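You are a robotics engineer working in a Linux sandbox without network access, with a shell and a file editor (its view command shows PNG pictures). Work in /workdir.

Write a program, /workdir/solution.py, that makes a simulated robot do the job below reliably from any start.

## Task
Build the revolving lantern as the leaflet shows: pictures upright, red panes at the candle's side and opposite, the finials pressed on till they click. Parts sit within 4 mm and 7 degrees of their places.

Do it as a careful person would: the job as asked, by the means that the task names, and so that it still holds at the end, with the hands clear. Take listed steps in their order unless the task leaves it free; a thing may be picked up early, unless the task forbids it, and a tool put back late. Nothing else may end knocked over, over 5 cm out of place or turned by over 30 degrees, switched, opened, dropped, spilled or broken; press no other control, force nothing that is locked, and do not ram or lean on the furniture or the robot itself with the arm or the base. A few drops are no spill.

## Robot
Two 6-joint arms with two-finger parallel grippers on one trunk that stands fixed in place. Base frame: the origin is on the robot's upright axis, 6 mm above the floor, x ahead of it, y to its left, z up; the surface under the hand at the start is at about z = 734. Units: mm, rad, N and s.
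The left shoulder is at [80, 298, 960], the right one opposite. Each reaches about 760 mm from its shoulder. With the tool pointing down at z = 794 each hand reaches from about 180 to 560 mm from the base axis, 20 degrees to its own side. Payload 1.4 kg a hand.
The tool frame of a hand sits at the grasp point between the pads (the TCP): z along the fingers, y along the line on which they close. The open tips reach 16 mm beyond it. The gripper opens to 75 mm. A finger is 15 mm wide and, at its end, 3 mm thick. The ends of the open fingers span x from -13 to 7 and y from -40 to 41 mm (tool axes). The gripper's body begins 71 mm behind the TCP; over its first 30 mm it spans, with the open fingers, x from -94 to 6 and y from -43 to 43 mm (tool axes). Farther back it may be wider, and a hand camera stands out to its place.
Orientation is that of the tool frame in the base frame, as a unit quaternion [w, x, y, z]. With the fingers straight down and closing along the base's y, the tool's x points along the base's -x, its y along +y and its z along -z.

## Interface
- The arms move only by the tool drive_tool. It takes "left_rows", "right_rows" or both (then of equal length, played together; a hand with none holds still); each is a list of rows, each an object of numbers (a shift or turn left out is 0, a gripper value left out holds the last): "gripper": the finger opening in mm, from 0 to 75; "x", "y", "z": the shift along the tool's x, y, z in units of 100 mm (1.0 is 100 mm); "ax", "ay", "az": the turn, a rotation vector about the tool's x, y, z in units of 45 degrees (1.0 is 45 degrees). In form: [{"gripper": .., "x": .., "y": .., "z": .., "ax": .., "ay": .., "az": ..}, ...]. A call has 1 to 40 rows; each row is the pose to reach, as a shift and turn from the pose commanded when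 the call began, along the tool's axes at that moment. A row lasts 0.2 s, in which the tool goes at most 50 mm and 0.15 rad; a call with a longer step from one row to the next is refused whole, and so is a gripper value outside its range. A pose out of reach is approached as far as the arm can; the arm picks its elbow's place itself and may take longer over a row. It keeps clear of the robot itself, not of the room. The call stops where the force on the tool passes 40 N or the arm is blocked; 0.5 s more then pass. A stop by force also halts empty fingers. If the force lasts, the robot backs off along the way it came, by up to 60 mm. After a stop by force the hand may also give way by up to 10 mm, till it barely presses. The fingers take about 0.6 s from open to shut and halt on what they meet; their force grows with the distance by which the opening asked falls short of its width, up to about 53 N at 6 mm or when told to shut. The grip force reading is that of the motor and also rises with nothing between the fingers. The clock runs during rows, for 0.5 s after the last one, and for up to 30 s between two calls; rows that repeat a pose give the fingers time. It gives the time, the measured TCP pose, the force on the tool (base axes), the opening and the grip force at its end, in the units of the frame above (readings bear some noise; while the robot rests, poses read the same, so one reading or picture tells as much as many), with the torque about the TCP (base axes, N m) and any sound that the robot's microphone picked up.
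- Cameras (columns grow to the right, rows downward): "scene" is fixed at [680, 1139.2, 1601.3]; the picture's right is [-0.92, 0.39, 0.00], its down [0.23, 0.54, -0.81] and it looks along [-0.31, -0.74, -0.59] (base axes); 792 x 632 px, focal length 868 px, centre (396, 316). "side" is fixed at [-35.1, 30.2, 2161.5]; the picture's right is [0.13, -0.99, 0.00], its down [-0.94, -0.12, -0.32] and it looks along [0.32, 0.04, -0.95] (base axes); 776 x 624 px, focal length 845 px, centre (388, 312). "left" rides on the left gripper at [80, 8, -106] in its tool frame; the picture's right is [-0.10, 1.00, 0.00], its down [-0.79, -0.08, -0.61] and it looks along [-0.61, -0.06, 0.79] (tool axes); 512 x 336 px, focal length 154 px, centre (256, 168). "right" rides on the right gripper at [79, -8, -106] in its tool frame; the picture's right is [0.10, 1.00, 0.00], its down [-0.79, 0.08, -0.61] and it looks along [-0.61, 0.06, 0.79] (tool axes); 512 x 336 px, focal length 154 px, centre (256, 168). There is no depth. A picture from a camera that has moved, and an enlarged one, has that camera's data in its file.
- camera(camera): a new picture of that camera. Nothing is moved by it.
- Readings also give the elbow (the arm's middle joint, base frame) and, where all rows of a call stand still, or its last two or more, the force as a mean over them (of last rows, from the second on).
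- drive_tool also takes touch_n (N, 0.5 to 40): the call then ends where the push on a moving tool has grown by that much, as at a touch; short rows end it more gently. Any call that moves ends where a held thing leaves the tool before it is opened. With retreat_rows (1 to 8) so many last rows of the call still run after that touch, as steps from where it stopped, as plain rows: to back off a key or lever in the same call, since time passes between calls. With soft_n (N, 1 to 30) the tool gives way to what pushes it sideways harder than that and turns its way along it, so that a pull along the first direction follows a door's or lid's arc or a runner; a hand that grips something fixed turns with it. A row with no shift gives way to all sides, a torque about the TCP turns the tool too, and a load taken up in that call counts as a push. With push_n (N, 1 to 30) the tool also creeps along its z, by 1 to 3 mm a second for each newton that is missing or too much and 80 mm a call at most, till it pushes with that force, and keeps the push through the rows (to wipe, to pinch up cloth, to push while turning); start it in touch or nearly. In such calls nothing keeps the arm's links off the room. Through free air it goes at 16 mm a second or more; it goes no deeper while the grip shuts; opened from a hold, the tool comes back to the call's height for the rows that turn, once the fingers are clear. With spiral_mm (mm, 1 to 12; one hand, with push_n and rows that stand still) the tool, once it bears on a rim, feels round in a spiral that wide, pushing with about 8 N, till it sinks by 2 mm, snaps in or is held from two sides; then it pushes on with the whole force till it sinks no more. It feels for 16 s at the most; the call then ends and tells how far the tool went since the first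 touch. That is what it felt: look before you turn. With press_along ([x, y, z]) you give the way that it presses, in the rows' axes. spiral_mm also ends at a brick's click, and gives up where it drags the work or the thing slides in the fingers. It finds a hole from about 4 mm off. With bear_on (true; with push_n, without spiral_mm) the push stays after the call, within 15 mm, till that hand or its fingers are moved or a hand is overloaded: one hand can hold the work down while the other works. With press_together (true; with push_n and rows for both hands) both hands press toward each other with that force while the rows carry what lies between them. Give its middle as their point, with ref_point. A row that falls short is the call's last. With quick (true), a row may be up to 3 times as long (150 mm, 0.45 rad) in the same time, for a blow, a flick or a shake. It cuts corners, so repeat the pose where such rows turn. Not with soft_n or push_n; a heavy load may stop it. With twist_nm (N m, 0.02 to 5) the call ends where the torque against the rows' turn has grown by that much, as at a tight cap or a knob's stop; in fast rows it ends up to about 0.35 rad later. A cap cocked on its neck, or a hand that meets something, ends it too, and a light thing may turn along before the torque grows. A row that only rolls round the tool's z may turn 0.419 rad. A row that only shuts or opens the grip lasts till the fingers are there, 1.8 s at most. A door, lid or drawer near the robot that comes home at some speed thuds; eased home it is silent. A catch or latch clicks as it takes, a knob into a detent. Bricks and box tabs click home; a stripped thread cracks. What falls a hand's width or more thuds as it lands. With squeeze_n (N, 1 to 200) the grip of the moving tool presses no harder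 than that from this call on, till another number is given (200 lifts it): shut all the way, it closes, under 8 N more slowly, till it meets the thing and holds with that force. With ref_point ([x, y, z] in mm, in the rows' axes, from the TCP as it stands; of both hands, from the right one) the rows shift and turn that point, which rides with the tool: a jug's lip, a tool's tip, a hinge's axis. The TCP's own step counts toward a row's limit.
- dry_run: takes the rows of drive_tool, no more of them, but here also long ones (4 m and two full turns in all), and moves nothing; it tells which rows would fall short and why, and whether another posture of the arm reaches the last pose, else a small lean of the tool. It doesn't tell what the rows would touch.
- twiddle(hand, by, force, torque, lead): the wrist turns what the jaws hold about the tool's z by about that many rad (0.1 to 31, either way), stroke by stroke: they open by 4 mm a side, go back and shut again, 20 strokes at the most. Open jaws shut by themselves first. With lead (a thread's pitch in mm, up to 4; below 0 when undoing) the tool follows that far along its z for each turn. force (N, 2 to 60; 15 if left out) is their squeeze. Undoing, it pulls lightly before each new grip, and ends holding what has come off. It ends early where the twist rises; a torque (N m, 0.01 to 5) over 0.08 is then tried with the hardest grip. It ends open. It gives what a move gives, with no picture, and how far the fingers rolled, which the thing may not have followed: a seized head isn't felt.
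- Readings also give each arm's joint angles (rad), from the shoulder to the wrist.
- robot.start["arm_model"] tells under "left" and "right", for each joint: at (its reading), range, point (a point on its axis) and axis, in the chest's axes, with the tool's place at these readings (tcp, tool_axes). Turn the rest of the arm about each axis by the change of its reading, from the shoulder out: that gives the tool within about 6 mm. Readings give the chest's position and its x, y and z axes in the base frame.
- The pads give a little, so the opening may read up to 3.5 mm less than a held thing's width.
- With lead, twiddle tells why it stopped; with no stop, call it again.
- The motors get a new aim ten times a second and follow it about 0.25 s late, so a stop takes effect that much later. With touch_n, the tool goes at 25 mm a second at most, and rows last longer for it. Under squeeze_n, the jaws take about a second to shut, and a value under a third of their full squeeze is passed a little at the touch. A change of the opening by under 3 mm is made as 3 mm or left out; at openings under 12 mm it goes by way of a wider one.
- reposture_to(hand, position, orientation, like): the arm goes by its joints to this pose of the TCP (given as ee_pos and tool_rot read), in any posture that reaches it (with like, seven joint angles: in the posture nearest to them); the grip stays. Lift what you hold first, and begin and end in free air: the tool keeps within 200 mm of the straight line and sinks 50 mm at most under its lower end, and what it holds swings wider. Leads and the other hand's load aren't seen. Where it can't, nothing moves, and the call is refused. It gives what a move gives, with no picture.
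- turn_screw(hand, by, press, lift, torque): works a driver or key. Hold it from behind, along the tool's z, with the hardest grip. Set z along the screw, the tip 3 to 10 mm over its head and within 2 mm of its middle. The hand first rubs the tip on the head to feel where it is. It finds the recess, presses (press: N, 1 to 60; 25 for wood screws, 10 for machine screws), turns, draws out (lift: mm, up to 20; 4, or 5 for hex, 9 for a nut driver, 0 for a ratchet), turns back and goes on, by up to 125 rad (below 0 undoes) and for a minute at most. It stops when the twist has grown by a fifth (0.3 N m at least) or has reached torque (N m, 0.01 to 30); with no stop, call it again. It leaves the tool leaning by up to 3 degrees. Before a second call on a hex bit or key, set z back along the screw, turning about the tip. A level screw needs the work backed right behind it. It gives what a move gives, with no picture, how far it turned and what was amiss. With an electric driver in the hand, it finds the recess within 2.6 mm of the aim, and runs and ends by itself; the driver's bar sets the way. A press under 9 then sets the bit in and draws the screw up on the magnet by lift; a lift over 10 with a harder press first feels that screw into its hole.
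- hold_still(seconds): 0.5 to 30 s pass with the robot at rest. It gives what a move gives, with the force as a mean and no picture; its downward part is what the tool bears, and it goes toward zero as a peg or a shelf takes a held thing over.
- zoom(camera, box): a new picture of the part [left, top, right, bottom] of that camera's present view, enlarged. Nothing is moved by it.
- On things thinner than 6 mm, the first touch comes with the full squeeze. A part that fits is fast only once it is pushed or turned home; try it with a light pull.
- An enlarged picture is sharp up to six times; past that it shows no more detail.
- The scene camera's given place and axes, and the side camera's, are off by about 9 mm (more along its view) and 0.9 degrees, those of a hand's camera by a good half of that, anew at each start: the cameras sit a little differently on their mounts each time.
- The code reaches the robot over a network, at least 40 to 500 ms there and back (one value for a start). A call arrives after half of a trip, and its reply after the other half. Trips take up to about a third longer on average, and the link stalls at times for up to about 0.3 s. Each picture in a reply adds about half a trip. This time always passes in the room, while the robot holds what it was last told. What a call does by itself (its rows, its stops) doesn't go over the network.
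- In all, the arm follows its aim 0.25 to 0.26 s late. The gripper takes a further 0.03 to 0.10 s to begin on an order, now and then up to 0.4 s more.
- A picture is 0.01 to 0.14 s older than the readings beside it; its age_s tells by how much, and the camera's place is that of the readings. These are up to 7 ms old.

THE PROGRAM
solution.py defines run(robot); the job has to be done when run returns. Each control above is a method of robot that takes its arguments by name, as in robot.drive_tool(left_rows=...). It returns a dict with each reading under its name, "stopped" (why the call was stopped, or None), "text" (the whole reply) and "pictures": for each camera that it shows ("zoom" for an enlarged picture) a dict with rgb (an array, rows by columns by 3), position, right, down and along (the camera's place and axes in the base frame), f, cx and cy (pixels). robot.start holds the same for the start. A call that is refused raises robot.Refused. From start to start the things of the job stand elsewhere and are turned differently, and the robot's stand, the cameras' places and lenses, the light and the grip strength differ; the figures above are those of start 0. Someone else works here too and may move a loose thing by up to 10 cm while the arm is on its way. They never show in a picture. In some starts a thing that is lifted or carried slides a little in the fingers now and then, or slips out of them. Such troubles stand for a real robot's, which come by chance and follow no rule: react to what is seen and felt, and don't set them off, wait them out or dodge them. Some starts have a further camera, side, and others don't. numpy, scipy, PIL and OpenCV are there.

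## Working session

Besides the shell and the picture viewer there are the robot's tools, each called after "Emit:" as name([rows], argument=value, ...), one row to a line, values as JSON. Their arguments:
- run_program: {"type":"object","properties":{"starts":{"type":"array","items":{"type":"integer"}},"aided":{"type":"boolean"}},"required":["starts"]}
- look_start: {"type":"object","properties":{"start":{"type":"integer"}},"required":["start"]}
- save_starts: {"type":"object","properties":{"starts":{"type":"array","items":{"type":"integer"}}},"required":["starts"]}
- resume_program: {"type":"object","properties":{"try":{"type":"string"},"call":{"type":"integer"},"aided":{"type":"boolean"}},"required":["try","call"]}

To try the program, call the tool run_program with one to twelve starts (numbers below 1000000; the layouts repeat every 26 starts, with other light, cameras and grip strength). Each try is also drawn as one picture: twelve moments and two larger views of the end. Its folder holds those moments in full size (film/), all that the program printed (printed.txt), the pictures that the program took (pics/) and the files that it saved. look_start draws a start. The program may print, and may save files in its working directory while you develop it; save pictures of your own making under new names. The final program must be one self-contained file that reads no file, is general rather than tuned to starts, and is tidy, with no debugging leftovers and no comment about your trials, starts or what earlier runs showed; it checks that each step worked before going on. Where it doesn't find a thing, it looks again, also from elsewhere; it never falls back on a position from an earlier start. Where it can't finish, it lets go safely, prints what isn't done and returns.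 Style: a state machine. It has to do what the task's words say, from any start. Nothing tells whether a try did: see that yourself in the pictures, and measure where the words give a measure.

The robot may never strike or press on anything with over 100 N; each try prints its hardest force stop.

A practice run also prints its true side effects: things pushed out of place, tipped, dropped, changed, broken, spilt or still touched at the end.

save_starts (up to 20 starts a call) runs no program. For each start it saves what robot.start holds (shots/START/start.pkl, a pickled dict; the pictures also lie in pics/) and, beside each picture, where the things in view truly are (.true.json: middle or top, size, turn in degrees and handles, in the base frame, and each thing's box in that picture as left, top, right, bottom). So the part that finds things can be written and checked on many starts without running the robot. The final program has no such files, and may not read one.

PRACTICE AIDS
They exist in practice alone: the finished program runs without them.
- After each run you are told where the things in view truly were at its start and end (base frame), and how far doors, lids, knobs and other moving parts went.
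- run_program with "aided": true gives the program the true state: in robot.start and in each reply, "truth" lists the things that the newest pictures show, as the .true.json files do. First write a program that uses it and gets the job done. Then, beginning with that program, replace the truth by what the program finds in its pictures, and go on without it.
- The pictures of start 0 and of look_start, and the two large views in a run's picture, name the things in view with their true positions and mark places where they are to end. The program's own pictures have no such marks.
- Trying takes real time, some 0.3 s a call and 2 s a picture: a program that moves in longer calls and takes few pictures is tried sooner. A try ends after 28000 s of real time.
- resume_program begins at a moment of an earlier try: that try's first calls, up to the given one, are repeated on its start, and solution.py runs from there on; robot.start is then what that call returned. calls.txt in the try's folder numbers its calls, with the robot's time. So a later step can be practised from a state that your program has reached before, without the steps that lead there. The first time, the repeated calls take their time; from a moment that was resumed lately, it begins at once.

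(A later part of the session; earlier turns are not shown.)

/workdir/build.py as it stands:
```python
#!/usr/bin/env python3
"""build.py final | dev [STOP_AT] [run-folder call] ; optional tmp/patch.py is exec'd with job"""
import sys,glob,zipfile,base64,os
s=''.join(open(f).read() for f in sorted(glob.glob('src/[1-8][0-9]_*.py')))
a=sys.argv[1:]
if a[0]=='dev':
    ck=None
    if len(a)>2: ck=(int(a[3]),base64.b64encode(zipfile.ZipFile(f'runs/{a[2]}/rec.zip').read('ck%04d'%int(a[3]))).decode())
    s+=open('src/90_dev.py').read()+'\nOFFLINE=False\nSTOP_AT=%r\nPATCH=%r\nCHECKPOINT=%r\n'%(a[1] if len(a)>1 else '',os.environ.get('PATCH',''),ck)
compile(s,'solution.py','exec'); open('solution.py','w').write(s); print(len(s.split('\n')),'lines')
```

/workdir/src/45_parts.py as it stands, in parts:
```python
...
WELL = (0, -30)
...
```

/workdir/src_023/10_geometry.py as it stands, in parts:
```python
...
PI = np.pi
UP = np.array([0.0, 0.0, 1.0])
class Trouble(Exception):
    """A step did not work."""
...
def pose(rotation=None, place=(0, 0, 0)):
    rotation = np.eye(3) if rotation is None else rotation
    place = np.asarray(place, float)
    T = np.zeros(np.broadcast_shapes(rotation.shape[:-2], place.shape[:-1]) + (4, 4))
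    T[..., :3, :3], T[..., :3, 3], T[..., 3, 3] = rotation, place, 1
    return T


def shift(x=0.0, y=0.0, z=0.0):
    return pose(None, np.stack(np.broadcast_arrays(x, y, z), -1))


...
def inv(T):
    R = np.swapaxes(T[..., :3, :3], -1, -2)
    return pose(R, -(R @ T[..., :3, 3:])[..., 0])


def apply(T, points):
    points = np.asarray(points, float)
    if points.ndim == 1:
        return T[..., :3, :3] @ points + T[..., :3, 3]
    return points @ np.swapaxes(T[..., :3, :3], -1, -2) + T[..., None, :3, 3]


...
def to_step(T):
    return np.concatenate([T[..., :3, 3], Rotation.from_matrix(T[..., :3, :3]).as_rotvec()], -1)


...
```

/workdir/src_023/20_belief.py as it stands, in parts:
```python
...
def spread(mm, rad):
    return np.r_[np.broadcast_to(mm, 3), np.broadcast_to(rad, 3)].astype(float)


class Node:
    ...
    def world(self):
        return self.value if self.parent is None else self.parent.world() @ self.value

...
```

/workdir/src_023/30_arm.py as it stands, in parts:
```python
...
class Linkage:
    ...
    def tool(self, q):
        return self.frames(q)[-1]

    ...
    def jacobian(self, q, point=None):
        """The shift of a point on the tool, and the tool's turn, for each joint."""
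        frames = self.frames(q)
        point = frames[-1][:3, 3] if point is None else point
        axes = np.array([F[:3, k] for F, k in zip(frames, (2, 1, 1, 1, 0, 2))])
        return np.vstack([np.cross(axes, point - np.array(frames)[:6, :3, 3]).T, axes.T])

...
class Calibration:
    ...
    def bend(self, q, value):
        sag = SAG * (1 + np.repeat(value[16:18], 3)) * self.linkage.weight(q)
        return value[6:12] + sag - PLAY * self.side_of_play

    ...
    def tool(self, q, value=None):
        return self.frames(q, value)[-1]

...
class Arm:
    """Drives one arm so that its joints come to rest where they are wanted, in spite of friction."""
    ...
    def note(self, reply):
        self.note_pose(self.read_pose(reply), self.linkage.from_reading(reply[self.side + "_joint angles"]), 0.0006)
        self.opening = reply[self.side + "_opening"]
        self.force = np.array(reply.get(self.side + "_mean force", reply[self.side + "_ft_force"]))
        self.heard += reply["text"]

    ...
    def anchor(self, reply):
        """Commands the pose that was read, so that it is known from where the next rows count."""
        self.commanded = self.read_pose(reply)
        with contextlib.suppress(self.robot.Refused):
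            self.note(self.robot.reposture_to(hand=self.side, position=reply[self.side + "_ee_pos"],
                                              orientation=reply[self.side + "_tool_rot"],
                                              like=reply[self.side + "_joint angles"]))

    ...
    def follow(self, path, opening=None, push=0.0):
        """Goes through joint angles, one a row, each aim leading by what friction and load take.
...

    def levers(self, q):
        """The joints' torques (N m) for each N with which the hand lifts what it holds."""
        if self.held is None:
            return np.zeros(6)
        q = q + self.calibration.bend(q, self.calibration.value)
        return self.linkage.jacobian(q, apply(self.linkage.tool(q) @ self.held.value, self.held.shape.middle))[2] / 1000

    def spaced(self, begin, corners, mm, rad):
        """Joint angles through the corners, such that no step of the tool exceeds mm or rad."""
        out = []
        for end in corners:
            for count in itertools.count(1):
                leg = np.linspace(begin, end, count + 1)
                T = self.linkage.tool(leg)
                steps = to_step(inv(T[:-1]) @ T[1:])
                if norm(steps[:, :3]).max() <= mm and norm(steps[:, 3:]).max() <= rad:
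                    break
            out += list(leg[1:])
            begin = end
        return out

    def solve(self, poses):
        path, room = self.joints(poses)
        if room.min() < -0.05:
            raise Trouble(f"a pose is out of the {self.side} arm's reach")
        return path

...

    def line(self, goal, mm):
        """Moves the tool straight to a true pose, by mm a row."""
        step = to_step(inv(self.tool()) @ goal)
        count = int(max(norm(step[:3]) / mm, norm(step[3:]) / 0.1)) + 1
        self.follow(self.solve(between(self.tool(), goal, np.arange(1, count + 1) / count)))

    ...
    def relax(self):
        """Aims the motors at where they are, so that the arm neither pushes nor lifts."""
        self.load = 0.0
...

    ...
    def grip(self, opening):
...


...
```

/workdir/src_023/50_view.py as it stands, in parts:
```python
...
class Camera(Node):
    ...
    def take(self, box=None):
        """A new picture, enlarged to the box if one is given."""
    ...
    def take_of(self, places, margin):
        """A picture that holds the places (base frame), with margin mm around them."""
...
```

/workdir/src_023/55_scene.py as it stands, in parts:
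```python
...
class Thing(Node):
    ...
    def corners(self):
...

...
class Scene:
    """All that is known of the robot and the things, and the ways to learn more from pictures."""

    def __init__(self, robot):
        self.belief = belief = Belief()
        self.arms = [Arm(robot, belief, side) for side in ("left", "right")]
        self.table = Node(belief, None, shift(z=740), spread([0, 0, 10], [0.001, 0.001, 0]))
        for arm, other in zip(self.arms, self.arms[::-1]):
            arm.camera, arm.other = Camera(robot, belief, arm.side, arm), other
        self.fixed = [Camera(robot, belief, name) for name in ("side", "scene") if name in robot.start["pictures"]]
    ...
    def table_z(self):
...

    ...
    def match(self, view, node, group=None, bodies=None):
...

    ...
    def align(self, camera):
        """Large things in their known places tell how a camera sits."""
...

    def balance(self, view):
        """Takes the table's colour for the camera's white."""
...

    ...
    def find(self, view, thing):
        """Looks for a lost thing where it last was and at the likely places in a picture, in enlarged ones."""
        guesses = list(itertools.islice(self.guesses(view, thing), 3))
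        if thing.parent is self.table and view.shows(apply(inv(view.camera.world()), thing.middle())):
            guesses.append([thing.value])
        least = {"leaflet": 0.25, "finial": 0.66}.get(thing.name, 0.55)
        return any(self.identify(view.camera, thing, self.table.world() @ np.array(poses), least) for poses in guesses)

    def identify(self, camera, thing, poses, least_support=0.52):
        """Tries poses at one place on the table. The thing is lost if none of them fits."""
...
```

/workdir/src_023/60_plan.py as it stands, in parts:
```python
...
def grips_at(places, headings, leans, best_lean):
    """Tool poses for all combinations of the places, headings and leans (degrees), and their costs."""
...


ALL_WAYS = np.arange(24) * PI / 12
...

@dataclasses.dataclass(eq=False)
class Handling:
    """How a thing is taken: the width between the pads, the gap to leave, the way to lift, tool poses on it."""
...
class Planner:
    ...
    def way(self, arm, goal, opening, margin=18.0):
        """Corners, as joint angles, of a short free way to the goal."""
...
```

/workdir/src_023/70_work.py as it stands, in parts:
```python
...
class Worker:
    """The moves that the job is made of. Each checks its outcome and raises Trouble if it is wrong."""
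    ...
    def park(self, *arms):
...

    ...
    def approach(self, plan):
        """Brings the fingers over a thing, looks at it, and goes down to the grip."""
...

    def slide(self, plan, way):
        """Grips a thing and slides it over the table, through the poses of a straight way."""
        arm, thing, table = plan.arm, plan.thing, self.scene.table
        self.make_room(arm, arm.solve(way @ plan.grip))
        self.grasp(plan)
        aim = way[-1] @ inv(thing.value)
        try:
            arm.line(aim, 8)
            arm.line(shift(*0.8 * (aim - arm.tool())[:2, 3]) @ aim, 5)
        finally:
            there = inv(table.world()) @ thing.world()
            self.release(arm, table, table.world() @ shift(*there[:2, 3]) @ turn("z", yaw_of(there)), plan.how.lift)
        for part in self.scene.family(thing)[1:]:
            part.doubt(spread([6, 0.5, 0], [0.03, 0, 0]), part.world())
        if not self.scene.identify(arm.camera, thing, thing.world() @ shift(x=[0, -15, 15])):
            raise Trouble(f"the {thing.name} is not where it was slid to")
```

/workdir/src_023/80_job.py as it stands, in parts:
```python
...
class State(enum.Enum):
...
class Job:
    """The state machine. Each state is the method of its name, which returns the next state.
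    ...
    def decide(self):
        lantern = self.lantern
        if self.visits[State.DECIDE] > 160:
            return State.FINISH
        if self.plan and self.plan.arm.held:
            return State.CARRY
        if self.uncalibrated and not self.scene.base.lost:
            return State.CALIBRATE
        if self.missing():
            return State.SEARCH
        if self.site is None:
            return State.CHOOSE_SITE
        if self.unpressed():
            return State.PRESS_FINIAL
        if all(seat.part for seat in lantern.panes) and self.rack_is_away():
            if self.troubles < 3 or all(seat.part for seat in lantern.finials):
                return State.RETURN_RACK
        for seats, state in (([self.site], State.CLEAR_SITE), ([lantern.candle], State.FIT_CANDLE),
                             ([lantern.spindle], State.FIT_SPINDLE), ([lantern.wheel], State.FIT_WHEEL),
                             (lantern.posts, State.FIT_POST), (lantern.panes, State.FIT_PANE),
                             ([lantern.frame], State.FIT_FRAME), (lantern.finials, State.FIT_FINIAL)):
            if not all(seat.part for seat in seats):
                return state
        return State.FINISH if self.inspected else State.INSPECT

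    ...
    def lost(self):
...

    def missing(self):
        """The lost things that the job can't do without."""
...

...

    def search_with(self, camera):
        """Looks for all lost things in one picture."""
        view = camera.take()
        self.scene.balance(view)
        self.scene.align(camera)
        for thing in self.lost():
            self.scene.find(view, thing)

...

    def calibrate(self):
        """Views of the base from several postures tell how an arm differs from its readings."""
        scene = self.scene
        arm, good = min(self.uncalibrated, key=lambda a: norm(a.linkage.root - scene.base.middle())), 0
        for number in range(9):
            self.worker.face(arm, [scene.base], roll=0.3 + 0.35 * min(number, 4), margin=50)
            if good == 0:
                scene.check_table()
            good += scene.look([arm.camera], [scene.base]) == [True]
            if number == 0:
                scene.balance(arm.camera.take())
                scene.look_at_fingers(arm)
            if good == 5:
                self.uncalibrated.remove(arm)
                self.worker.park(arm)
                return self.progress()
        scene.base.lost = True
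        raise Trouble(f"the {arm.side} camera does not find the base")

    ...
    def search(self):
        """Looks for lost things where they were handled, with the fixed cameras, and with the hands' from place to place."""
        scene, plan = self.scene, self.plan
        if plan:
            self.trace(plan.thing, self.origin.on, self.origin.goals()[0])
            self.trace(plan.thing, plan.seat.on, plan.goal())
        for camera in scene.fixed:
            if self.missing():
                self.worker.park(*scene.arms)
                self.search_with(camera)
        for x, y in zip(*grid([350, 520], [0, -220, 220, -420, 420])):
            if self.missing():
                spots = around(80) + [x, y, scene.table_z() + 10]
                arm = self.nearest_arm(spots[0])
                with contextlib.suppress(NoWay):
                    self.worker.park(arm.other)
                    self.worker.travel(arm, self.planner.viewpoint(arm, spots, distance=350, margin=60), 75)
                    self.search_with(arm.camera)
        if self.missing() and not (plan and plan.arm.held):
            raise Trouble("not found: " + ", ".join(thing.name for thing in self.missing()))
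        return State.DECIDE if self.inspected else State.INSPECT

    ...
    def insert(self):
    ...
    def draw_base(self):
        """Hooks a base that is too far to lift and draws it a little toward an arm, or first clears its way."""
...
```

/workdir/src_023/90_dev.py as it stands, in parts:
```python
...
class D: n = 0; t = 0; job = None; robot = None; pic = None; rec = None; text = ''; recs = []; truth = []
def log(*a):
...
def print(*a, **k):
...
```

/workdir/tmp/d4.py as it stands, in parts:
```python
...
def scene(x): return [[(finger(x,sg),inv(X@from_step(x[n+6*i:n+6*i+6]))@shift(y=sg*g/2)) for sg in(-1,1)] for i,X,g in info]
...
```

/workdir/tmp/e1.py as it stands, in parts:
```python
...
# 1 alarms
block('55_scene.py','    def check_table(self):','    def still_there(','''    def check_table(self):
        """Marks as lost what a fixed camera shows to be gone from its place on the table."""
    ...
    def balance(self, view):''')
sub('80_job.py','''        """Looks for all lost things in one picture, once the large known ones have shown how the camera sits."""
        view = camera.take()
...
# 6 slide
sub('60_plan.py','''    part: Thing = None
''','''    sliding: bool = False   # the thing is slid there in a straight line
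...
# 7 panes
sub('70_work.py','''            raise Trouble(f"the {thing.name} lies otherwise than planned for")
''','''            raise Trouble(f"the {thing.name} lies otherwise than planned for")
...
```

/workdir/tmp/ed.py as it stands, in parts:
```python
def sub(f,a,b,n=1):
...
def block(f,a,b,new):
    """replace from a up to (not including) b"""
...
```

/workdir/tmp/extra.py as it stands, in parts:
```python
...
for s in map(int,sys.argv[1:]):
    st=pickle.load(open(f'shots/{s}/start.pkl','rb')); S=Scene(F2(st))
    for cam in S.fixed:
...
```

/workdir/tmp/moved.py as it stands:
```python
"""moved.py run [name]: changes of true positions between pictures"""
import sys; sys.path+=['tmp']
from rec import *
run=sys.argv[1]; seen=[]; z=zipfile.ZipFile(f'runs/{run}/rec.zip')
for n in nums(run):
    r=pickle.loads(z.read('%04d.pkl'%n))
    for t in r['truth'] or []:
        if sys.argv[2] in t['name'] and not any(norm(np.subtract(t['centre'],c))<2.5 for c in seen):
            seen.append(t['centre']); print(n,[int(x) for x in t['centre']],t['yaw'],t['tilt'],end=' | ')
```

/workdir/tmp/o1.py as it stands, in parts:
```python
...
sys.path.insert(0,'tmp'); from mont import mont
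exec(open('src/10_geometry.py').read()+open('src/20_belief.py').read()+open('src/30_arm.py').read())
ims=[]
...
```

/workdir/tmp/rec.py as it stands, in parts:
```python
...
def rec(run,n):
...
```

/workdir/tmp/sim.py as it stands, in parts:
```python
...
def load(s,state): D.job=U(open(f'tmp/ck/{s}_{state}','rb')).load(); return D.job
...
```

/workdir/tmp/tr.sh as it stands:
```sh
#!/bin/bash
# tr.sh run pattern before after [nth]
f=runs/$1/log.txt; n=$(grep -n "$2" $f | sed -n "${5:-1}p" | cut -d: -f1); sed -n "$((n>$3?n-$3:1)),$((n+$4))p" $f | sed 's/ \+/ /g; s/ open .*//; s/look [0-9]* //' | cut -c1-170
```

```bash
cd /workdir && for s in 52 54 57; do python3 tmp/moved.py 023_start$s "battery candle" | cut -c1-120; done; python3 tmp/moved.py 023_start52 "lantern base" | cut -c1-250; bash tmp/tr.sh 023_start52 "no longer in its place" 32 12 | cut -c1-110; python3 tmp/show.py 023_start52 3 40 41 42 43 -43
```

```text
5 [407, -93, 760] 6.0 0 | 198 [406, -92, 805] 7.0 0 | 203 [295, 19, 803] 6.0 1 | 206 [292, 20, 783] 7.0 0 | 209 [294, 22
5 [371, -137, 770] -134.0 0 | 75 [340, -192, 770] -135.0 0 | 158 [340, -193, 814] -135.0 0 | 164 [338, 13, 810] -90.0 1 
5 [363, -151, 753] 23.0 0 | 73 [377, -97, 753] 24.0 0 | 157 [376, -97, 796] 24.0 0 | 162 [378, 57, 793] 38.0 1 | 165 [37
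5 [494, 278, 747] 75.0 0 | 141 [490, 220, 747] 75.0 0 | 176 [488, 220, 776] 75.0 0 | 180 [325, 26, 758] -90.0 2 | 186 [325, 22, 747] -90.0 0 | 
4 glide r 1 [ 123. -576. 1061.] off 4
6 identify side base:77/4/23.3* [499.5 274.3 743.2]
7 identify side fram:99/3/2.9* [315.6 472.6 739.5]
8 identify side leaf:64/6/3.2* [730.6 234.2 856.1]
9 identify side !rack:49/1/10.5* [ 0. 0. 11.]
10 identify side !rack:43/6/21.1* [ 0. 0. 11.]
11 identify side !rack:42/10/38.7* [ 0. 0. 11.]
12 identify side rack:93/3/4.9* [485.6 461. 748.5]
13 identify side !whee:27/6/38.6 [ 0. 0. 33.]
14 identify side !whee:12/0/6.4 [ 0. 0. 33.]
15 identify side !whee:25/2/25.2 [ 0. 0. 33.]
16 identify side !fini:58/3/19.7* [ 0. 0. 13.]
17 identify side !fini:65/15/48.0* [ 0. 0. 13.]
18 identify side fini:68/2/17.1* [ 654.1 -423.1 743.5]
19 identify side !fini:60/20/57.8* [ 0. 0. 13.]
20 identify side !fini:63/14/40.2* [ 0. 0. 13.]
21 identify side !fini:69/14/53.5* [ 0. 0. 13.]
22 identify side !fini:52/20/58.2* [ 0. 0. 13.]
23 identify side !fini:55/11/42.2* [ 0. 0. 13.]
24 identify side !fini:66/0/6.3* [ 0. 0. 13.]
25 identify side !fini:53/20/57.6* [ 0. 0. 13.]
26 identify side !fini:60/11/42.2* [ 0. 0. 13.]
27 identify side fini:68/0/6.3* [ 650.4 -361.1 743.7]
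28 identify side !cand:42/5/27.5* [ 0. 0. 23.]
29 identify side !cand:64/11/53.9* [ 0. 0. 23.]
30 identify side cand:63/5/6.8* [ 672.7 -448.3 748.9]
34 identify scene rack:87/3/9.9* [529.8 -94.9 745.7]
35 identify scene whee:85/1/6.8 [327.3 156.3 767.6]
36 identify scene fini:90/5/5.2* [434.2 59.3 744.1]
37 identify scene fini:87/4/4.1* [ 407.7 -185.7 744.4]
37 == CALIBRATE t=9 cpu=53
38 glide l 1 [480. 207. 861.] off 5
43 TROUBLE no longer in its place: finial, finial, candle
43 == RECOVER t=84 cpu=54
43 == SEARCH t=84 cpu=54
44 glide l 1 [ 123. 576. 1060.] off 6
49 identify side [ 654.7 -423.6 745.3]
50 identify side [ 650.8 -359.7 745.3]
51 identify side !cand:42/0/0.7 [ 672.5 -443.3 749.9]
56 identify scene fini:91/5/4.8* [ 251.8 -135.5 745.1]
57 identify scene fini:97/0/3.4* [293.2 76.3 745.1]
58 identify scene !cand:55/15/26.9* [ 672. -444.2 749.9]
59 identify scene cand:92/4/12.9* [409.6 -94.8 758.7]
59 == INSPECT t=92 cpu=68
59 == CALIBRATE t=92 cpu=68
```

View /workdir/tmp/a.png

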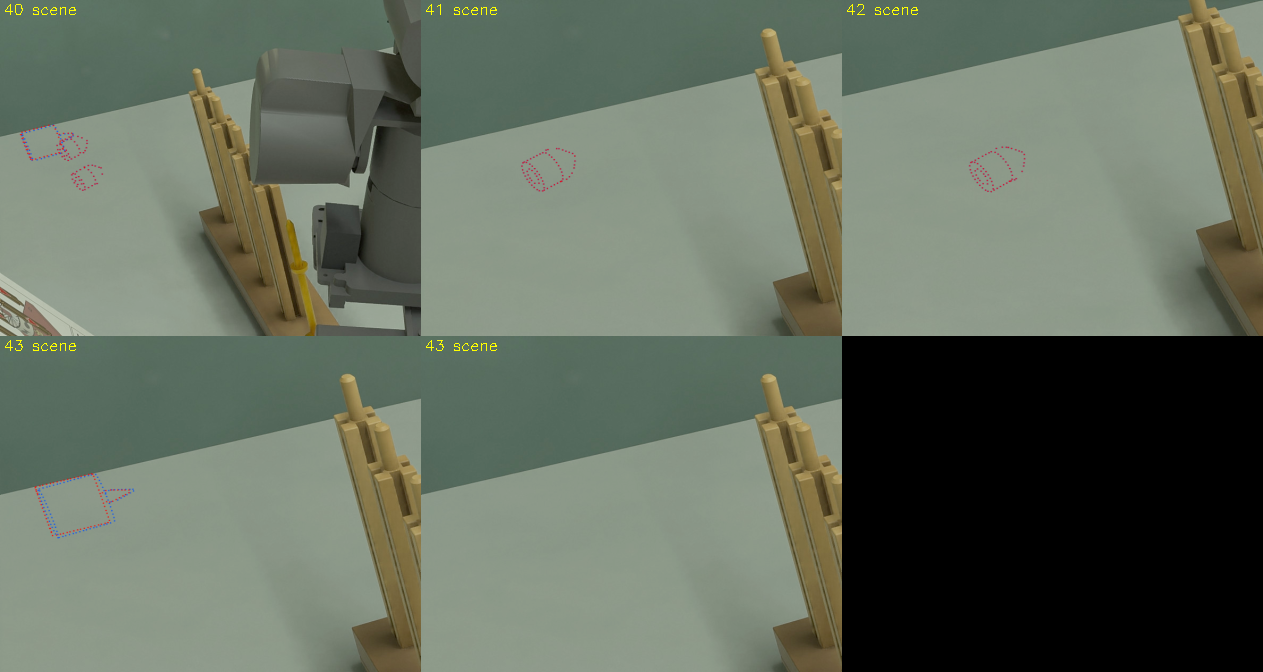

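```bash
cd /workdir && python3 tmp/show.py 023_start52 4 -5 6 18 30; python3 - <<'E'
import sys; sys.path+=['tmp']
from rec import *
import os
for run in sorted(os.listdir('runs')):
    if run[:3] in('023','021'):
        r=rec(run,5); print(run[9:],r['cam'],np.round(r['pic']['position']),round(r['pic']['f']),end='; ')
E
```

```text
11 side [-101. -116. 2090.] 857; 14 side [ -29. 1022. 1558.] 857; 15 side [ 397. -461. 1596.] 668; 18 side [ 513.  150. 1853.] 650; 19 side [  11.  868. 1120.] 709; 21 side [ -86.   79. 2106.] 857; 22 side [  75.   84. 2186.] 857; 24 side [ 178.  138. 1780.] 826; 26 side [  33.  324. 2156.] 776; 27 side [ -26.  195. 2110.] 857; 28 side [  33.  143. 2141.] 857; 33 side [  39.  399. 2059.] 857; 52 side [-222. 1428. 1797.] 857; 53 side [  86.  256. 1756.] 644; 54 side [ 146.  171. 1802.] 654; 55 side [  33. -154. 2092.] 857; 57 side [ 171.  188. 1823.] 606; 58 side [ 204.  278. 1766.] 546; 59 side [  97.   24. 2126.] 857; 61 side [ 182.   33. 1832.] 620; 65 side [ 138.  -43. 2202.] 857; 69 side [  94.  -85. 2152.] 857; 72 side [ 263.  942. 1172.] 704; 77 side [ 516.  -39. 1878.] 665; 
```

View /workdir/tmp/a.png

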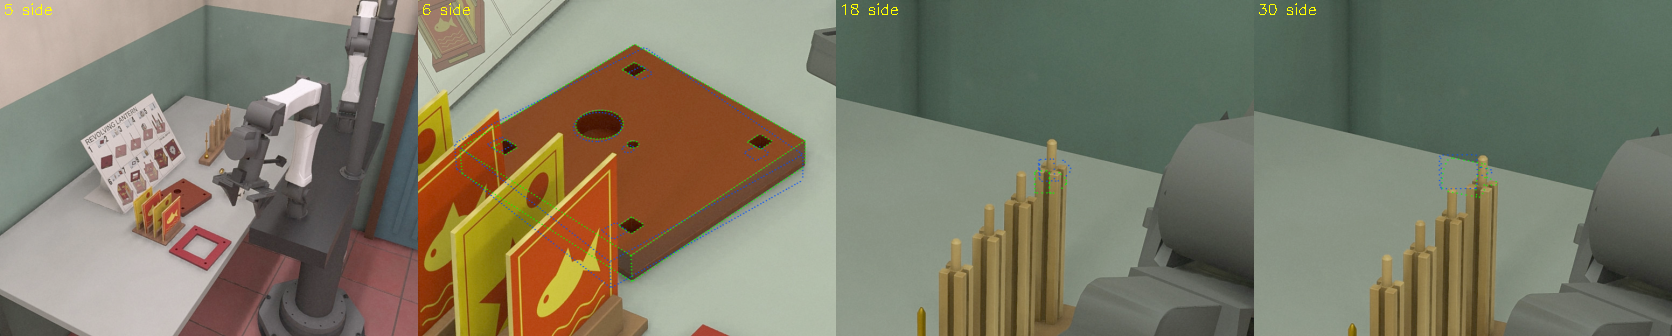

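```bash
cd /workdir && python3 - <<'E'
import sys,pickle; sys.path.insert(0,'tmp')
from ed import *
print([s for s in range(40) if 'side' not in pickle.load(open(f'shots/{s}/start.pkl','rb'))['pictures']])
block('80_job.py','    def search_with(self','    def calibrate(self','''    def search_with(self, cameras):
        """Looks for the lost things. Large ones come first, so that pieces of them aren't taken for small ones."""
        for large, camera in itertools.product((True, False), cameras):
            if things := [thing for thing in self.lost() if (thing.shape.radius > 90) == large]:
                view = camera.take()
                self.scene.balance(view)
                self.scene.align(camera)
                for thing in things:
                    self.scene.find(view, thing)

    def survey(self):
        for arm in self.scene.arms:
            arm.anchor(self.robot.start)
        self.worker.park(*self.scene.arms)
        self.search_with(self.scene.fixed)
        return State.DECIDE

''')
sub('80_job.py','''        for camera in scene.fixed:
            if self.missing():
                self.worker.park(*scene.arms)
                self.search_with(camera)
''','''        if self.missing():
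            self.worker.park(*scene.arms)
            self.search_with(scene.fixed)
''')
sub('80_job.py','self.search_with(arm.camera)','self.search_with([arm.camera])')
sub('55_scene.py','"finial": 0.66','"finial": 0.7')
E
grep -l "HOOK" runs/0[12]*/log.txt; python3 tmp/moved.py 019_start25 "lantern base" | cut -c1-250;  python3 tmp/show.py 023_start77 3 73 81 -100
```

```text
[]
runs/018_start20/log.txt
runs/019_start25/log.txt
runs/023_start77/log.txt
5 [540, 88, 757] 101.0 0 | 95 [531, 90, 757] 102.0 0 | 133 [529, 92, 757] 101.0 0 | 144 [526, 93, 784] 101.0 1 | 148 [324, -1, 776] 90.0 1 | 154 [323, -4, 757] 90.0 0 | 
```

View /workdir/tmp/a.png

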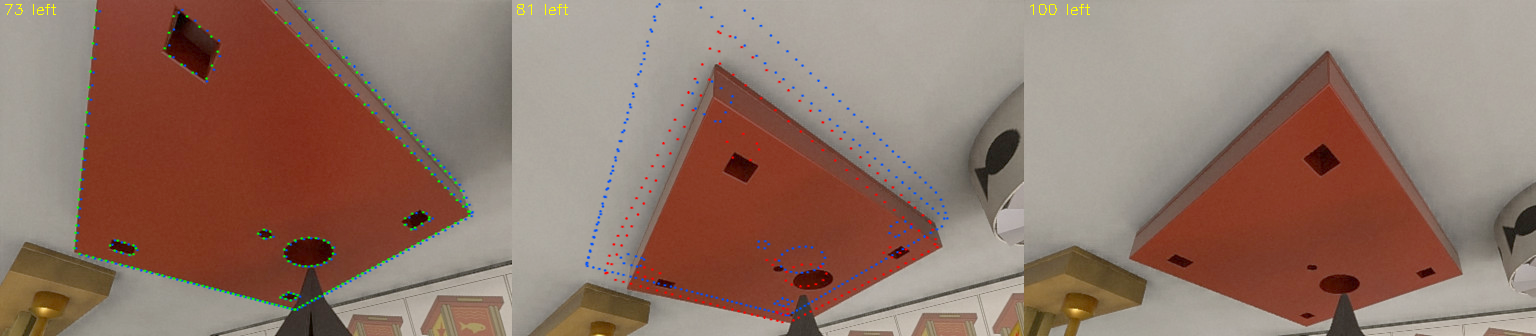

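```bash
cd /workdir && sed -n '76,81p' runs/023_start77/calls.txt | cut -c1-330
```

```text
76 141.6 s drive_tool
77 144.3 s drive_tool
78 146.9 s drive_tool
79 147.7 s drive_tool
80 149.5 s drive_tool
81 149.5 s zoom
```

```bash
cd /workdir && cat > tmp/patch1.py <<'E'
def drag(self, plan, way):
    arm, thing = plan.arm, plan.thing
    self.approach(plan); T0=arm.tool(); log('tip0', apply(inv(thing.world())@T0, 16*UP), 'x axis', T0[:3,0], 'z', T0[:3,2], 'way', way)
    for k in range(1,7):
        arm.follow(arm.solve(shift(*np.outer([k/6-.08,k/6],way).T)@T0)); v=arm.camera.take_of(thing.corners(),10)
        log('tip', apply(arm.tool(),16*UP)-apply(T0,16*UP), 'F', arm.force, [t['centre'] for t in D.truth if t['name']=='lantern base'])
    job.__class__.progress=lambda s: State.DONE
Worker.drag=drag
E
PATCH="$(cat tmp/patch1.py)" ./build.py dev "" 023_start77 69
```

```text
2809 lines
```

Emit:
resume_program(try="023_start77", call=69, aided=true)

```text
start 77: the program ran to its end; ended at 148 s after 19 calls; force stops 0; side effects: sh lantern base is still touched; picture: runs/024_start77/film.png
truly, at the start (base frame, mm): lantern base middle [540.0, 88.0, 744.0], turned 101.0 degrees; lantern post middle [483.0, -125.0, 822.0], turned -92.0 degrees; lantern post middle [482.0, -180.0, 822.0], turned -92.0 degrees; lantern post middle [480.0, -235.0, 822.0], turned -92.0 degrees; lantern post middle [478.0, -290.0, 822.0], turned -92.0 degrees; lantern pane middle [621.0, 363.0, 803.0], turned -89.0 degrees; lantern pane middle [657.0, 363.0, 803.0], turned -89.0 degrees; lantern pane middle [696.0, 364.0, 803.0], turned -89.0 degrees; lantern pane middle [732.0, 364.0, 803.0], turned -89.0 degrees; battery candle middle [431.0,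 -359.0, 757.0], turned 167.0 degrees; spindle middle [485.0, -70.0, 810.0], turned -92.0 degrees; vane wheel middle [375.0, 126.0, 767.0], turned 43.0 degrees; top frame middle [444.0, 360.0, 739.0], turned 162.0 degrees; finial middle [371.0, -99.0, 743.0], turned 154.0 degrees; finial middle [406.0, -223.0, 743.0], turned 73.0 degrees; finial middle [357.0, -232.0, 743.0], turned -93.0 degrees
truly, at the end (base frame, mm): lantern base middle [534.0, 89.0, 744.0], turned 102.0 degrees; lantern post middle [483.0, -125.0, 822.0], turned -92.0 degrees; lantern post middle [482.0, -180.0, 822.0], turned -92.0 degrees; lantern post middle [480.0, -235.0, 822.0], turned -92.0 degrees; lantern post middle [478.0, -290.0, 822.0], turned -92.0 degrees; lantern pane middle [621.0, 363.0, 803.0], turned -89.0 degrees; lantern pane middle [657.0, 363.0, 803.0], turned -89.0 degrees; lantern pane middle [696.0, 364.0, 803.0], turned -89.0 degrees; lantern pane middle [732.0, 364.0, 803.0], turned -89.0 degrees; battery candle middle [431.0, -359.0, 757.0], turned 167.0 degrees; spindle middle [485.0, -70.0, 810.0], turned -92.0 degrees; vane wheel middle [561.0, 244.0, 767.0], turned 48.0 degrees; top frame middle [444.0, 360.0, 739.0], turned 162.0 degrees; finial middle [371.0, -99.0, 743.0], turned 154.0 degrees; finial middle [406.0, -223.0, 743.0], turned 73.0 degrees; finial middle [357.0, -232.0, 743.0], turned -93.0 degrees
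calls 88 t 147.6
```

```bash
cd /workdir && r=$(ls runs | tail -1); echo $r; grep "tip" runs/$r/log.txt
```

```text
024_start77
76 tip0 [ -0.2 -29.8  13. ] x axis [-0.7  0.5 -0.4] z [ 0.4 -0.2 -0.9] way [-54.8  24.4   0. ]
78 tip [-4.6  2.   1. ] F [ 3.7 -1.6 -0.6] [[539.0, 88.0, 744.0]]
80 tip [-9.6  4.3  4.7] F [ 4.3 -0.7 -0.6] [[537.0, 88.0, 744.0]]
82 tip [-13.2   7.4   6.9] F [ 3.5 -0.9  0. ] [[536.0, 89.0, 744.0]]
84 tip [-21.6  11.1   9.6] F [ 3.  -1.1  0.8] [[534.0, 89.0, 744.0]]
86 tip [-31.4  15.8   9.4] F [ 2.3 -1.8  0.7] [[534.0, 89.0, 744.0]]
88 tip [-41.2  19.7   9.8] F [ 3.4 -1.   0.6] [[534.0, 89.0, 744.0]]
```

```bash
cd /workdir && cat > tmp/patch1.py <<'E'
def hooking():
    grips, costs = grips_at([[*WELL, 8]], ALL_WAYS, (15, 25, 35), 15)
    return Handling(0, 0, 28, grips @ shift(2,z=-16), costs)
Job.draw_base.__globals__['hooking']=hooking
def drag(self, plan, way):
    arm, thing = plan.arm, plan.thing
    self.approach(plan); arm.grip(32); T0=arm.tool(); log('tip0', apply(inv(thing.world())@T0, 16*UP), 'x axis', T0[:3,0], 'z', T0[:3,2], 'way', way, arm.opening)
    for k in range(1,7):
        arm.follow(arm.solve(shift(*np.outer([k/6-.08,k/6],way).T)@T0)); v=arm.camera.take_of(thing.corners(),10)
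        log('tip', apply(arm.tool(),16*UP)-apply(T0,16*UP), 'F', arm.force, arm.opening, [(t['centre'],t['yaw'],t['tilt']) for t in D.truth if t['name']=='lantern base'])
    job.__class__.progress=lambda s: State.DONE
Worker.drag=drag
E
PATCH="$(cat tmp/patch1.py)" ./build.py dev "" 023_start77 69
```

```text
2809 lines
```

Emit:
resume_program(try="023_start77", call=69, aided=true)

```text
start 77: the program ran to its end; ended at 153 s after 20 calls; force stops 0; side effects: sh lantern base is still touched; picture: runs/025_start77/film.png
truly, at the start (base frame, mm): lantern base middle [540.0, 88.0, 744.0], turned 101.0 degrees; lantern post middle [483.0, -125.0, 822.0], turned -92.0 degrees; lantern post middle [482.0, -180.0, 822.0], turned -92.0 degrees; lantern post middle [480.0, -235.0, 822.0], turned -92.0 degrees; lantern post middle [478.0, -290.0, 822.0], turned -92.0 degrees; lantern pane middle [621.0, 363.0, 803.0], turned -89.0 degrees; lantern pane middle [657.0, 363.0, 803.0], turned -89.0 degrees; lantern pane middle [696.0, 364.0, 803.0], turned -89.0 degrees; lantern pane middle [732.0, 364.0, 803.0], turned -89.0 degrees; battery candle middle [431.0, -359.0, 757.0], turned 167.0 degrees; spindle middle [485.0, -70.0, 810.0], turned -92.0 degrees; vane wheel middle [375.0, 126.0, 767.0], turned 43.0 degrees; top frame middle [444.0, 360.0, 739.0], turned 162.0 degrees; finial middle [371.0, -99.0, 743.0], turned 154.0 degrees; finial middle [406.0, -223.0, 743.0], turned 73.0 degrees; finial middle [357.0, -232.0, 743.0], turned -93.0 degrees
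truly, at the end (base frame, mm): lantern base middle [515.0, 98.0, 744.0], turned 100.0 degrees; lantern post middle [483.0, -125.0, 822.0], turned -92.0 degrees; lantern post middle [482.0, -180.0, 822.0], turned -92.0 degrees; lantern post middle [480.0, -235.0, 822.0], turned -92.0 degrees; lantern post middle [478.0, -290.0, 822.0], turned -92.0 degrees; lantern pane middle [621.0, 363.0, 803.0], turned -89.0 degrees; lantern pane middle [657.0, 363.0, 803.0], turned -89.0 degrees; lantern pane middle [696.0, 364.0, 803.0], turned -89.0 degrees; lantern pane middle [732.0, 364.0, 803.0], turned -89.0 degrees; battery candle middle [431.0, -359.0, 757.0], turned 167.0 degrees; spindle middle [485.0, -70.0, 810.0], turned -92.0 degrees; vane wheel middle [561.0, 244.0, 767.0], turned 48.0 degrees; top frame middle [444.0, 360.0, 739.0], turned 162.0 degrees; finial middle [371.0, -99.0, 743.0], turned 154.0 degrees; finial middle [406.0, -223.0, 743.0], turned 73.0 degrees; finial middle [357.0, -232.0, 743.0], turned -93.0 degrees
calls 89 t 153.1
```

```bash
cd /workdir && r=$(ls runs | tail -1); echo $r; grep "tip\|GRASP\|TEXT" runs/$r/log.txt
```

```text
025_start77
71 GRASP HOOK left [535.1  88.5 744.5] lean 25 cost 0.1
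77 tip0 [ -2.5 -32.3  11.9] x axis [-0.7  0.5 -0.4] z [ 0.4 -0.3 -0.9] way [-54.8  24.4   0. ] 18.5
79 tip [-3.   1.9  3.3] F [ 4.3 -1.9 -0.1] 18.5 [([537.0, 89.0, 745.0], 101.0, 1)]
81 tip [-12.7   5.8   1.8] F [ 4.7 -2.3 -1.4] 18.9 [([527.0, 93.0, 744.0], 101.0, 0)]
83 tip [-20.    9.7   2.4] F [ 5.4 -2.4 -1. ] 19.2 [([520.0, 96.0, 744.0], 101.0, 0)]
85 tip [-27.4  13.1  10.3] F [ 0.5 -0.9  3.5] 31.8 [([515.0, 98.0, 744.0], 100.0, 0)]
87 tip [-30.9  14.6  10.5] F [ 3.5 -1.8  2.2] 31.8 [([515.0, 98.0, 744.0], 100.0, 0)]
89 tip [-40.3  18.5  10.3] F [ 3.  -0.6  0.3] 31.8 [([515.0, 98.0, 744.0], 100.0, 0)]
```

```bash
cd /workdir && python3 - <<'E'
import sys,pickle; sys.path.insert(0,'tmp')
from ed import *
block('30_arm.py','    def levers(self, q):','    def spaced(','''    def levers(self, q):
        """The joints' torques (N m) for each N with which the hand lifts."""
        q = q + self.calibration.bend(q, self.calibration.value)
        point = apply(self.held.value, self.held.shape.middle) if self.held else 16 * UP
        return self.linkage.jacobian(q, apply(self.linkage.tool(q), point))[2] / 1000

''')
sub('30_arm.py','def line(self, goal, mm):','def line(self, goal, mm, push=0.0):')
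sub('30_arm.py','np.arange(1, count + 1) / count)))','np.arange(1, count + 1) / count)), push=push)')
block('60_plan.py','def hooking():','@dataclasses.dataclass(eq=False)\nclass Seat','''def hooking():
    """The ways to put shut fingertips into the base's well."""
    grips, costs = grips_at([[*WELL, 9]], ALL_WAYS, (10, 18, 26, 34), 10)
    return Handling(0, 0, 27, grips @ shift(z=-16), costs)


''')
block('70_work.py','    def drag(self','    def slide(self','''    def drag(self, plan, way):
        """Spreads the fingertips in a hole of a thing that is too far to take, and draws it nearer by the vector way."""
        arm, thing = plan.arm, plan.thing
        self.approach(plan)
        arm.grip(24)
        arm.line(shift(*way) @ arm.tool(), 5, push=3)
        arm.relax()
        arm.grip(0)
        arm.line(arm.tool() @ shift(z=-45), 8)
        if not self.scene.identify(arm.camera, thing, pose(None, np.outer([0.6, 0.85, 0.35, 0.1], way)) @ thing.world()):
            raise Trouble(f"the {thing.name} is not where it was drawn to")

''')
E
./build.py dev FIT_CANDLE 023_start77 69
```

```text
2809 lines
```

Emit:
resume_program(try="023_start77", call=69, aided=true)

```text
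start 77: the program ran to its end; ended at 182 s after 32 calls; force stops 0; side effects: none; picture: runs/026_start77/film.png
truly, at the start (base frame, mm): lantern base middle [540.0, 88.0, 744.0], turned 101.0 degrees; lantern post middle [483.0, -125.0, 822.0], turned -92.0 degrees; lantern post middle [482.0, -180.0, 822.0], turned -92.0 degrees; lantern post middle [480.0, -235.0, 822.0], turned -92.0 degrees; lantern post middle [478.0, -290.0, 822.0], turned -92.0 degrees; lantern pane middle [621.0, 363.0, 803.0], turned -89.0 degrees; lantern pane middle [657.0, 363.0, 803.0], turned -89.0 degrees; lantern pane middle [696.0, 364.0, 803.0], turned -89.0 degrees; lantern pane middle [732.0, 364.0, 803.0], turned -89.0 degrees; battery candle middle [431.0, -359.0, 757.0], turned 167.0 degrees; spindle middle [485.0, -70.0, 810.0], turned -92.0 degrees; vane wheel middle [375.0, 126.0, 767.0], turned 43.0 degrees; top frame middle [444.0, 360.0, 739.0], turned 162.0 degrees; finial middle [371.0, -99.0, 743.0], turned 154.0 degrees; finial middle [406.0, -223.0, 743.0], turned 73.0 degrees; finial middle [357.0, -232.0, 743.0], turned -93.0 degrees
truly, at the end (base frame, mm): lantern base middle [383.0, 91.0, 744.0], turned -180.0 degrees; lantern post middle [483.0, -125.0, 822.0], turned -92.0 degrees; lantern post middle [482.0, -180.0, 822.0], turned -92.0 degrees; lantern post middle [480.0, -235.0, 822.0], turned -92.0 degrees; lantern post middle [478.0, -290.0, 822.0], turned -92.0 degrees; lantern pane middle [621.0, 363.0, 803.0], turned -89.0 degrees; lantern pane middle [657.0, 363.0, 803.0], turned -89.0 degrees; lantern pane middle [696.0, 364.0, 803.0], turned -89.0 degrees; lantern pane middle [732.0, 364.0, 803.0], turned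 -89.0 degrees; battery candle middle [431.0, -359.0, 757.0], turned 167.0 degrees; spindle middle [485.0, -70.0, 810.0], turned -92.0 degrees; vane wheel middle [561.0, 244.0, 767.0], turned 48.0 degrees; top frame middle [444.0, 360.0, 739.0], turned 162.0 degrees; finial middle [371.0, -99.0, 743.0], turned 154.0 degrees; finial middle [406.0, -223.0, 743.0], turned 73.0 degrees; finial middle [357.0, -232.0, 743.0], turned -93.0 degrees
calls 101 t 181.4
```

```bash
cd /workdir && r=$(ls runs | tail -1); echo $r; head -20 runs/$r/log.txt | cut -c1-120; python3 tmp/moved.py $r "lantern base"
```

```text
026_start77
69 == CLEAR_SITE t=0 cpu=0
69 == PLACE_BASE t=0 cpu=0
69 == DRAW_BASE t=0 cpu=0
71 GRASP HOOK left [535.1  88.5 744.5] lean 26 cost 0.2
72   glide l 2 [558.  95. 785.] off 11 open 0.0
73   identify left base:99/1/1.0* [534.6  87.6 744.4]
74   stroke  [-3.0 1.2 6.1|2 11 3] F [-2.7  0.7  0.9] open 0.0
75   stroke  [0.2 0.6 4.6|1 0 2] F [-0.1 -0.3  0.3] open 0.0
76   stroke  [-0.3 -0.8 1.0|2 -4 0] F [-0.4  0.1  1.1] open 0.0
77   grip 24  F [-0.6 -0.2  0.8] open 17.4
78   line   F [ 3.9 -1.5  1.8] open 18.1
80   grip 0  F [-1.4  0.6  0.1] open 0.0
81   line   F [ 3.5 -1.1 -1.4] open 0.0
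82   identify left base:100/3/4.6* [492.5 107.9 744.3]
82 == CLEAR_SITE t=153 cpu=2
82 == PLACE_BASE t=153 cpu=2
83 GRASP base left [492.5 107.9 744.3] lean 20 cost 0.6
84   glide l 1 [549. 122. 794.] off 14 open 48.5
85   identify left base:99/1/0.8* [491.9 108.  744.4]
86   stroke  [-0.9 0.4 16.2|5 5 -0] F [-1.5  0.6  2.7] open 48.5
70 [540, 88, 744] 101.0 0 | 82 [497, 108, 744] 97.0 0 | 91 [495, 109, 771] 97.0 1 | 95 [378, 93, 760] -180.0 1 | 101 [383, 91, 744] -180.0 0 | 
```

```bash
cd /workdir && cat > tmp/slip2.py <<'E'
import re,glob,sys
tot=0;runs=0
for f in sorted(glob.glob('runs/0[1-9]*_start*/log.txt')):
    if f[5:8]<sys.argv[1]: continue
    held=None;k=0;runs+=1
    for l in open(f):
        m=re.match(r'(\d+) GRASP (.*?) (left|right)',l)
        if m: name,side=m[2],m[3][0]; held=None; continue
        m=re.match(r'(\d+)\s+(grip \d+|line|stroke|press|glide \w).* open ([\d.]+)',l)
        if not m: continue
        o=float(m[3])
        if m[2]=='grip 0' and held is None:
            if o>1: held=o; steps=[]; k+=1; tot+=1
            elif name!='HOOK': print(f[5:-8],m[1],name,'MISS no',k+1)
        elif m[2].startswith('grip') and m[2]!='grip 0': held=None
        elif held and (not m[2].startswith('glide') or m[2][-1]==side):
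            steps.append(m[2][:5])
            if o<.5*held: print(f[5:-8],m[1],name,'no',k,steps[-4:],len(steps)); held=None
print(tot,'grasps',runs,'runs')
E
python3 tmp/slip2.py 013
```

```text
013_start2 68 finial MISS no 2
013_start9 50 finial no 1 ['grip '] 1
018_start1 538 top frame no 19 ['grip '] 1
018_start16 68 base MISS no 1
018_start16 80 base MISS no 1
018_start16 92 base MISS no 1
018_start16 104 base MISS no 1
018_start16 116 base MISS no 1
018_start16 128 base MISS no 1
018_start16 140 base MISS no 1
018_start7 151 spindle no 5 ['line', 'grip '] 2
018_start7 186 spindle no 6 ['grip '] 1
019_start25 130 base no 3 ['grip '] 1
019_start3 120 finial no 4 ['line', 'grip '] 2
020_start22 82 base no 2 ['line', 'grip '] 2
020_start23 79 base no 2 ['grip '] 1
021_start14 686 finial MISS no 22
021_start24 351 top frame no 11 ['grip '] 1
021_start24 525 top frame no 18 ['grip '] 1
021_start33 108 finial no 3 ['line', 'glide', 'grip '] 3
021_start33 128 base no 4 ['line', 'grip '] 2
1216 grasps 70 runs
```

```bash
cd /workdir && grep -h "TEXT" runs/01[389]_*/log.txt runs/02*/log.txt | grep -v "heard: snap\|out of reach" | sed 's/^[0-9]* //; s/[0-9.]\+/N/g' | cut -c1-150 | sort | uniq -c | sort -rn | head -12; for a in "018_start7 spindle" "021_start33 finial" "021_start24 top_frame" "019_start3 finial" "020_start23 lantern_base"; do set -- $a; echo $a; python3 tmp/moved.py $1 "${2/_/ }" | cut -c1-420; done; bash tmp/tr.sh 018_start7 "^151 " 8 1;  bash tmp/tr.sh 021_start33 "^108 " 8 1
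```

```text
      7 TEXT stopped in row N (left hand): the held thing left the tool; the commanded pose is now the measured one []
      4 TEXT stopped in row N (right hand): the held thing left the tool; the commanded pose is now the measured one []
      2 TEXT None ['heard: thud, thud']
      1 TEXT stopped in row N (left hand): the held thing left the tool; the commanded pose is now the measured one ['stopped in row N (left hand): the held t
      1 TEXT None ['heard: pop']
018_start7 spindle
5 [607, 103, 820] -77.0 0 | 145 [604, 101, 860] -75.0 1 | 153 [479, 49, 751] 53.0 92 | 188 [475, 40, 751] 129.0 92 | 205 [476, 39, 793] 132.0 92 | 211 [351, 1, 851] 104.0 1 | 214 [351, -2, 838] 104.0 0 | 217 [352, 1, 829] 104.0 0 | 220 [351, 0, 825] 105.0 1 | 223 [351, 0, 818] 105.0 0 | 
021_start33 finial
5 [344, 33, 745] -47.0 88 | 5 [454, -95, 745] -127.0 88 | 5 [514, -203, 745] 119.0 88 | 79 [343, 33, 788] -83.0 88 | 83 [412, 175, 763] -96.0 89 | 89 [413, 170, 744] -108.0 86 | 100 [456, -96, 788] -55.0 88 | 105 [346, 160, 766] -22.0 88 | 110 [335, 200, 744] 11.0 86 | 630 [414, 169, 789] -106.0 86 | 635 [455, 79, 937] 54.0 2 | 638 [455, 81, 921] 54.0 1 | 641 [455, 82, 911] 54.0 1 | 647 [455, 81, 905] 54.0 0 | 672 [3
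021_start24 top_frame
5 [411, 228, 737] 175.0 0 | 369 [410, 226, 781] 174.0 0 | 372 [556, -3, 760] 150.0 0 | 378 [555, -8, 737] 150.0 0 | 548 [555, -9, 779] 149.0 0 | 553 [363, 34, 929] 180.0 0 | 556 [360, 34, 909] -180.0 0 | 559 [359, 34, 898] 180.0 0 | 565 [360, 34, 882] 180.0 0 | 
019_start3 finial
5 [273, 3, 744] 167.0 88 | 5 [261, -108, 744] 166.0 88 | 5 [313, -115, 744] 42.0 88 | 76 [271, 1, 789] -115.0 88 | 79 [341, 295, 766] 145.0 89 | 85 [344, 297, 744] 142.0 88 | 95 [314, -115, 789] 51.0 88 | 99 [367, -185, 765] 148.0 91 | 105 [369, -185, 744] 49.0 86 | 115 [262, -108, 789] 161.0 88 | 123 [302, -179, 744] 160.0 86 | 575 [302, -178, 790] 158.0 86 | 580 [405, -53, 935] 81.0 1 | 583 [402, -52, 920] 81.0 1 |
020_start23 lantern_base
5 [426, 145, 752] -124.0 0 | 81 [422, 146, 752] -124.0 0 | 91 [419, 147, 782] -124.0 1 | 95 [357, 0, 770] -180.0 1 | 101 [358, -5, 752] 179.0 0 | 
143 grip 0 F [ 1. -0.7 0.5]
144 line F [-0.2 -0.2 -2.4]
145 l spin:92/0/1.7
145 == CARRY t=244 cpu=49
146 glide r 1 [ 349. -183. 866.] off 5
149 TEXT stopped in row 5 (left hand): the held thing left the tool; the commanded pose is now the measured one []
150 TROUBLE stopped in row 5 (left hand): the held thing left the tool; the commanded pose is now the measured one
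150 == RECOVER t=250 cpu=50
151 grip 0 F [-0.1 -0. -0.1]
151 == SEARCH t=251 cpu=50
101 glide l 2 [ 133. 573. 1062.] off 8
104 glide r 1 [343. 157. 776.] off 8
104 INSERT finial a free spot [340. 147. 743.9] lean 25 q [ 0.96 1.04 0.84 0.91 -0.29 -0.56]
105 r fini:73/0/0.8*
105 seen [3.4 -1.7 22.2|-1 -5 -3]
106 TEXT stopped in row 6 (right hand): the held thing left the tool; the commanded pose is now the measured one []
107 TROUBLE stopped in row 6 (right hand): the held thing left the tool; the commanded pose is now the measured one
107 == RECOVER t=201 cpu=53
108 grip 0 [0.8 -0.6 13.0|3 -5 7] F [ 0.2 -0.1 -0. ]
108 == SEARCH t=202 cpu=53
```

```bash
cd /workdir && cat > tmp/patch_drop.py <<'E'
rng=np.random.default_rng(int(abs(job.robot.start['left_ee_pos'][0])*10)+SEED)
todo=dict(DROPS); st=dict(left=None)
old_send, old_grasp = Arm.send, Worker.grasp
def grasp(W, plan):
    old_grasp(W, plan); n=plan.thing.name
    st['left']=None
    if todo.get(n,0)>rng.uniform() and job.state is State.PICK: st['left']=int(rng.integers(3,26))
    if n in todo: todo[n]-=1
def send(arm, aims, opening=None):
    if arm.held and st['left'] is not None and opening is None:
        if st['left']<len(aims):
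            k=st['left']; st['left']=None; part=arm.linkage.tool(np.array(aims))[:k+2]
            rows=[dict(zip(("x","y","z","ax","ay","az"),map(float,s))) for s in to_step(inv(arm.commanded)@part)/spread(100,PI/4)]
            rows[k]['gripper']=float(arm.opening+9); r=arm.robot.drive_tool(**{arm.side+'_rows':rows}); arm.note(r); arm.anchor(r)
            r=arm.robot.hold_still(seconds=1.5); job.scene.fixed[0].take(); t0=D.truth; job.scene.fixed[-1].take_of(np.array([arm.tool()[:3,3],[*arm.tool()[:2,3],740]]),130)
            log('DROP', arm.held.name, 'from', arm.held.corners()[:,2].min().round()-job.scene.table_z().round(), {(*t['centre'][:2],round(t['centre'][2]-job.scene.table_z()),t['tilt']) for t in t0+D.truth if t['name'].endswith(arm.held.name) and (t['tilt']>3 or arm.held.name not in ('post','pane'))})
            raise Trouble('forced drop')
        st['left']-=len(aims)
    old_send(arm, aims, opening)
Arm.send, Worker.grasp = send, grasp
E
PATCH="SEED=0; DROPS={'candle':.6,'spindle':.5,'vane wheel':.7,'post':1.5}
$(cat tmp/patch_drop.py)" ./build.py dev FIT_PANE
```

```text
2809 lines
```

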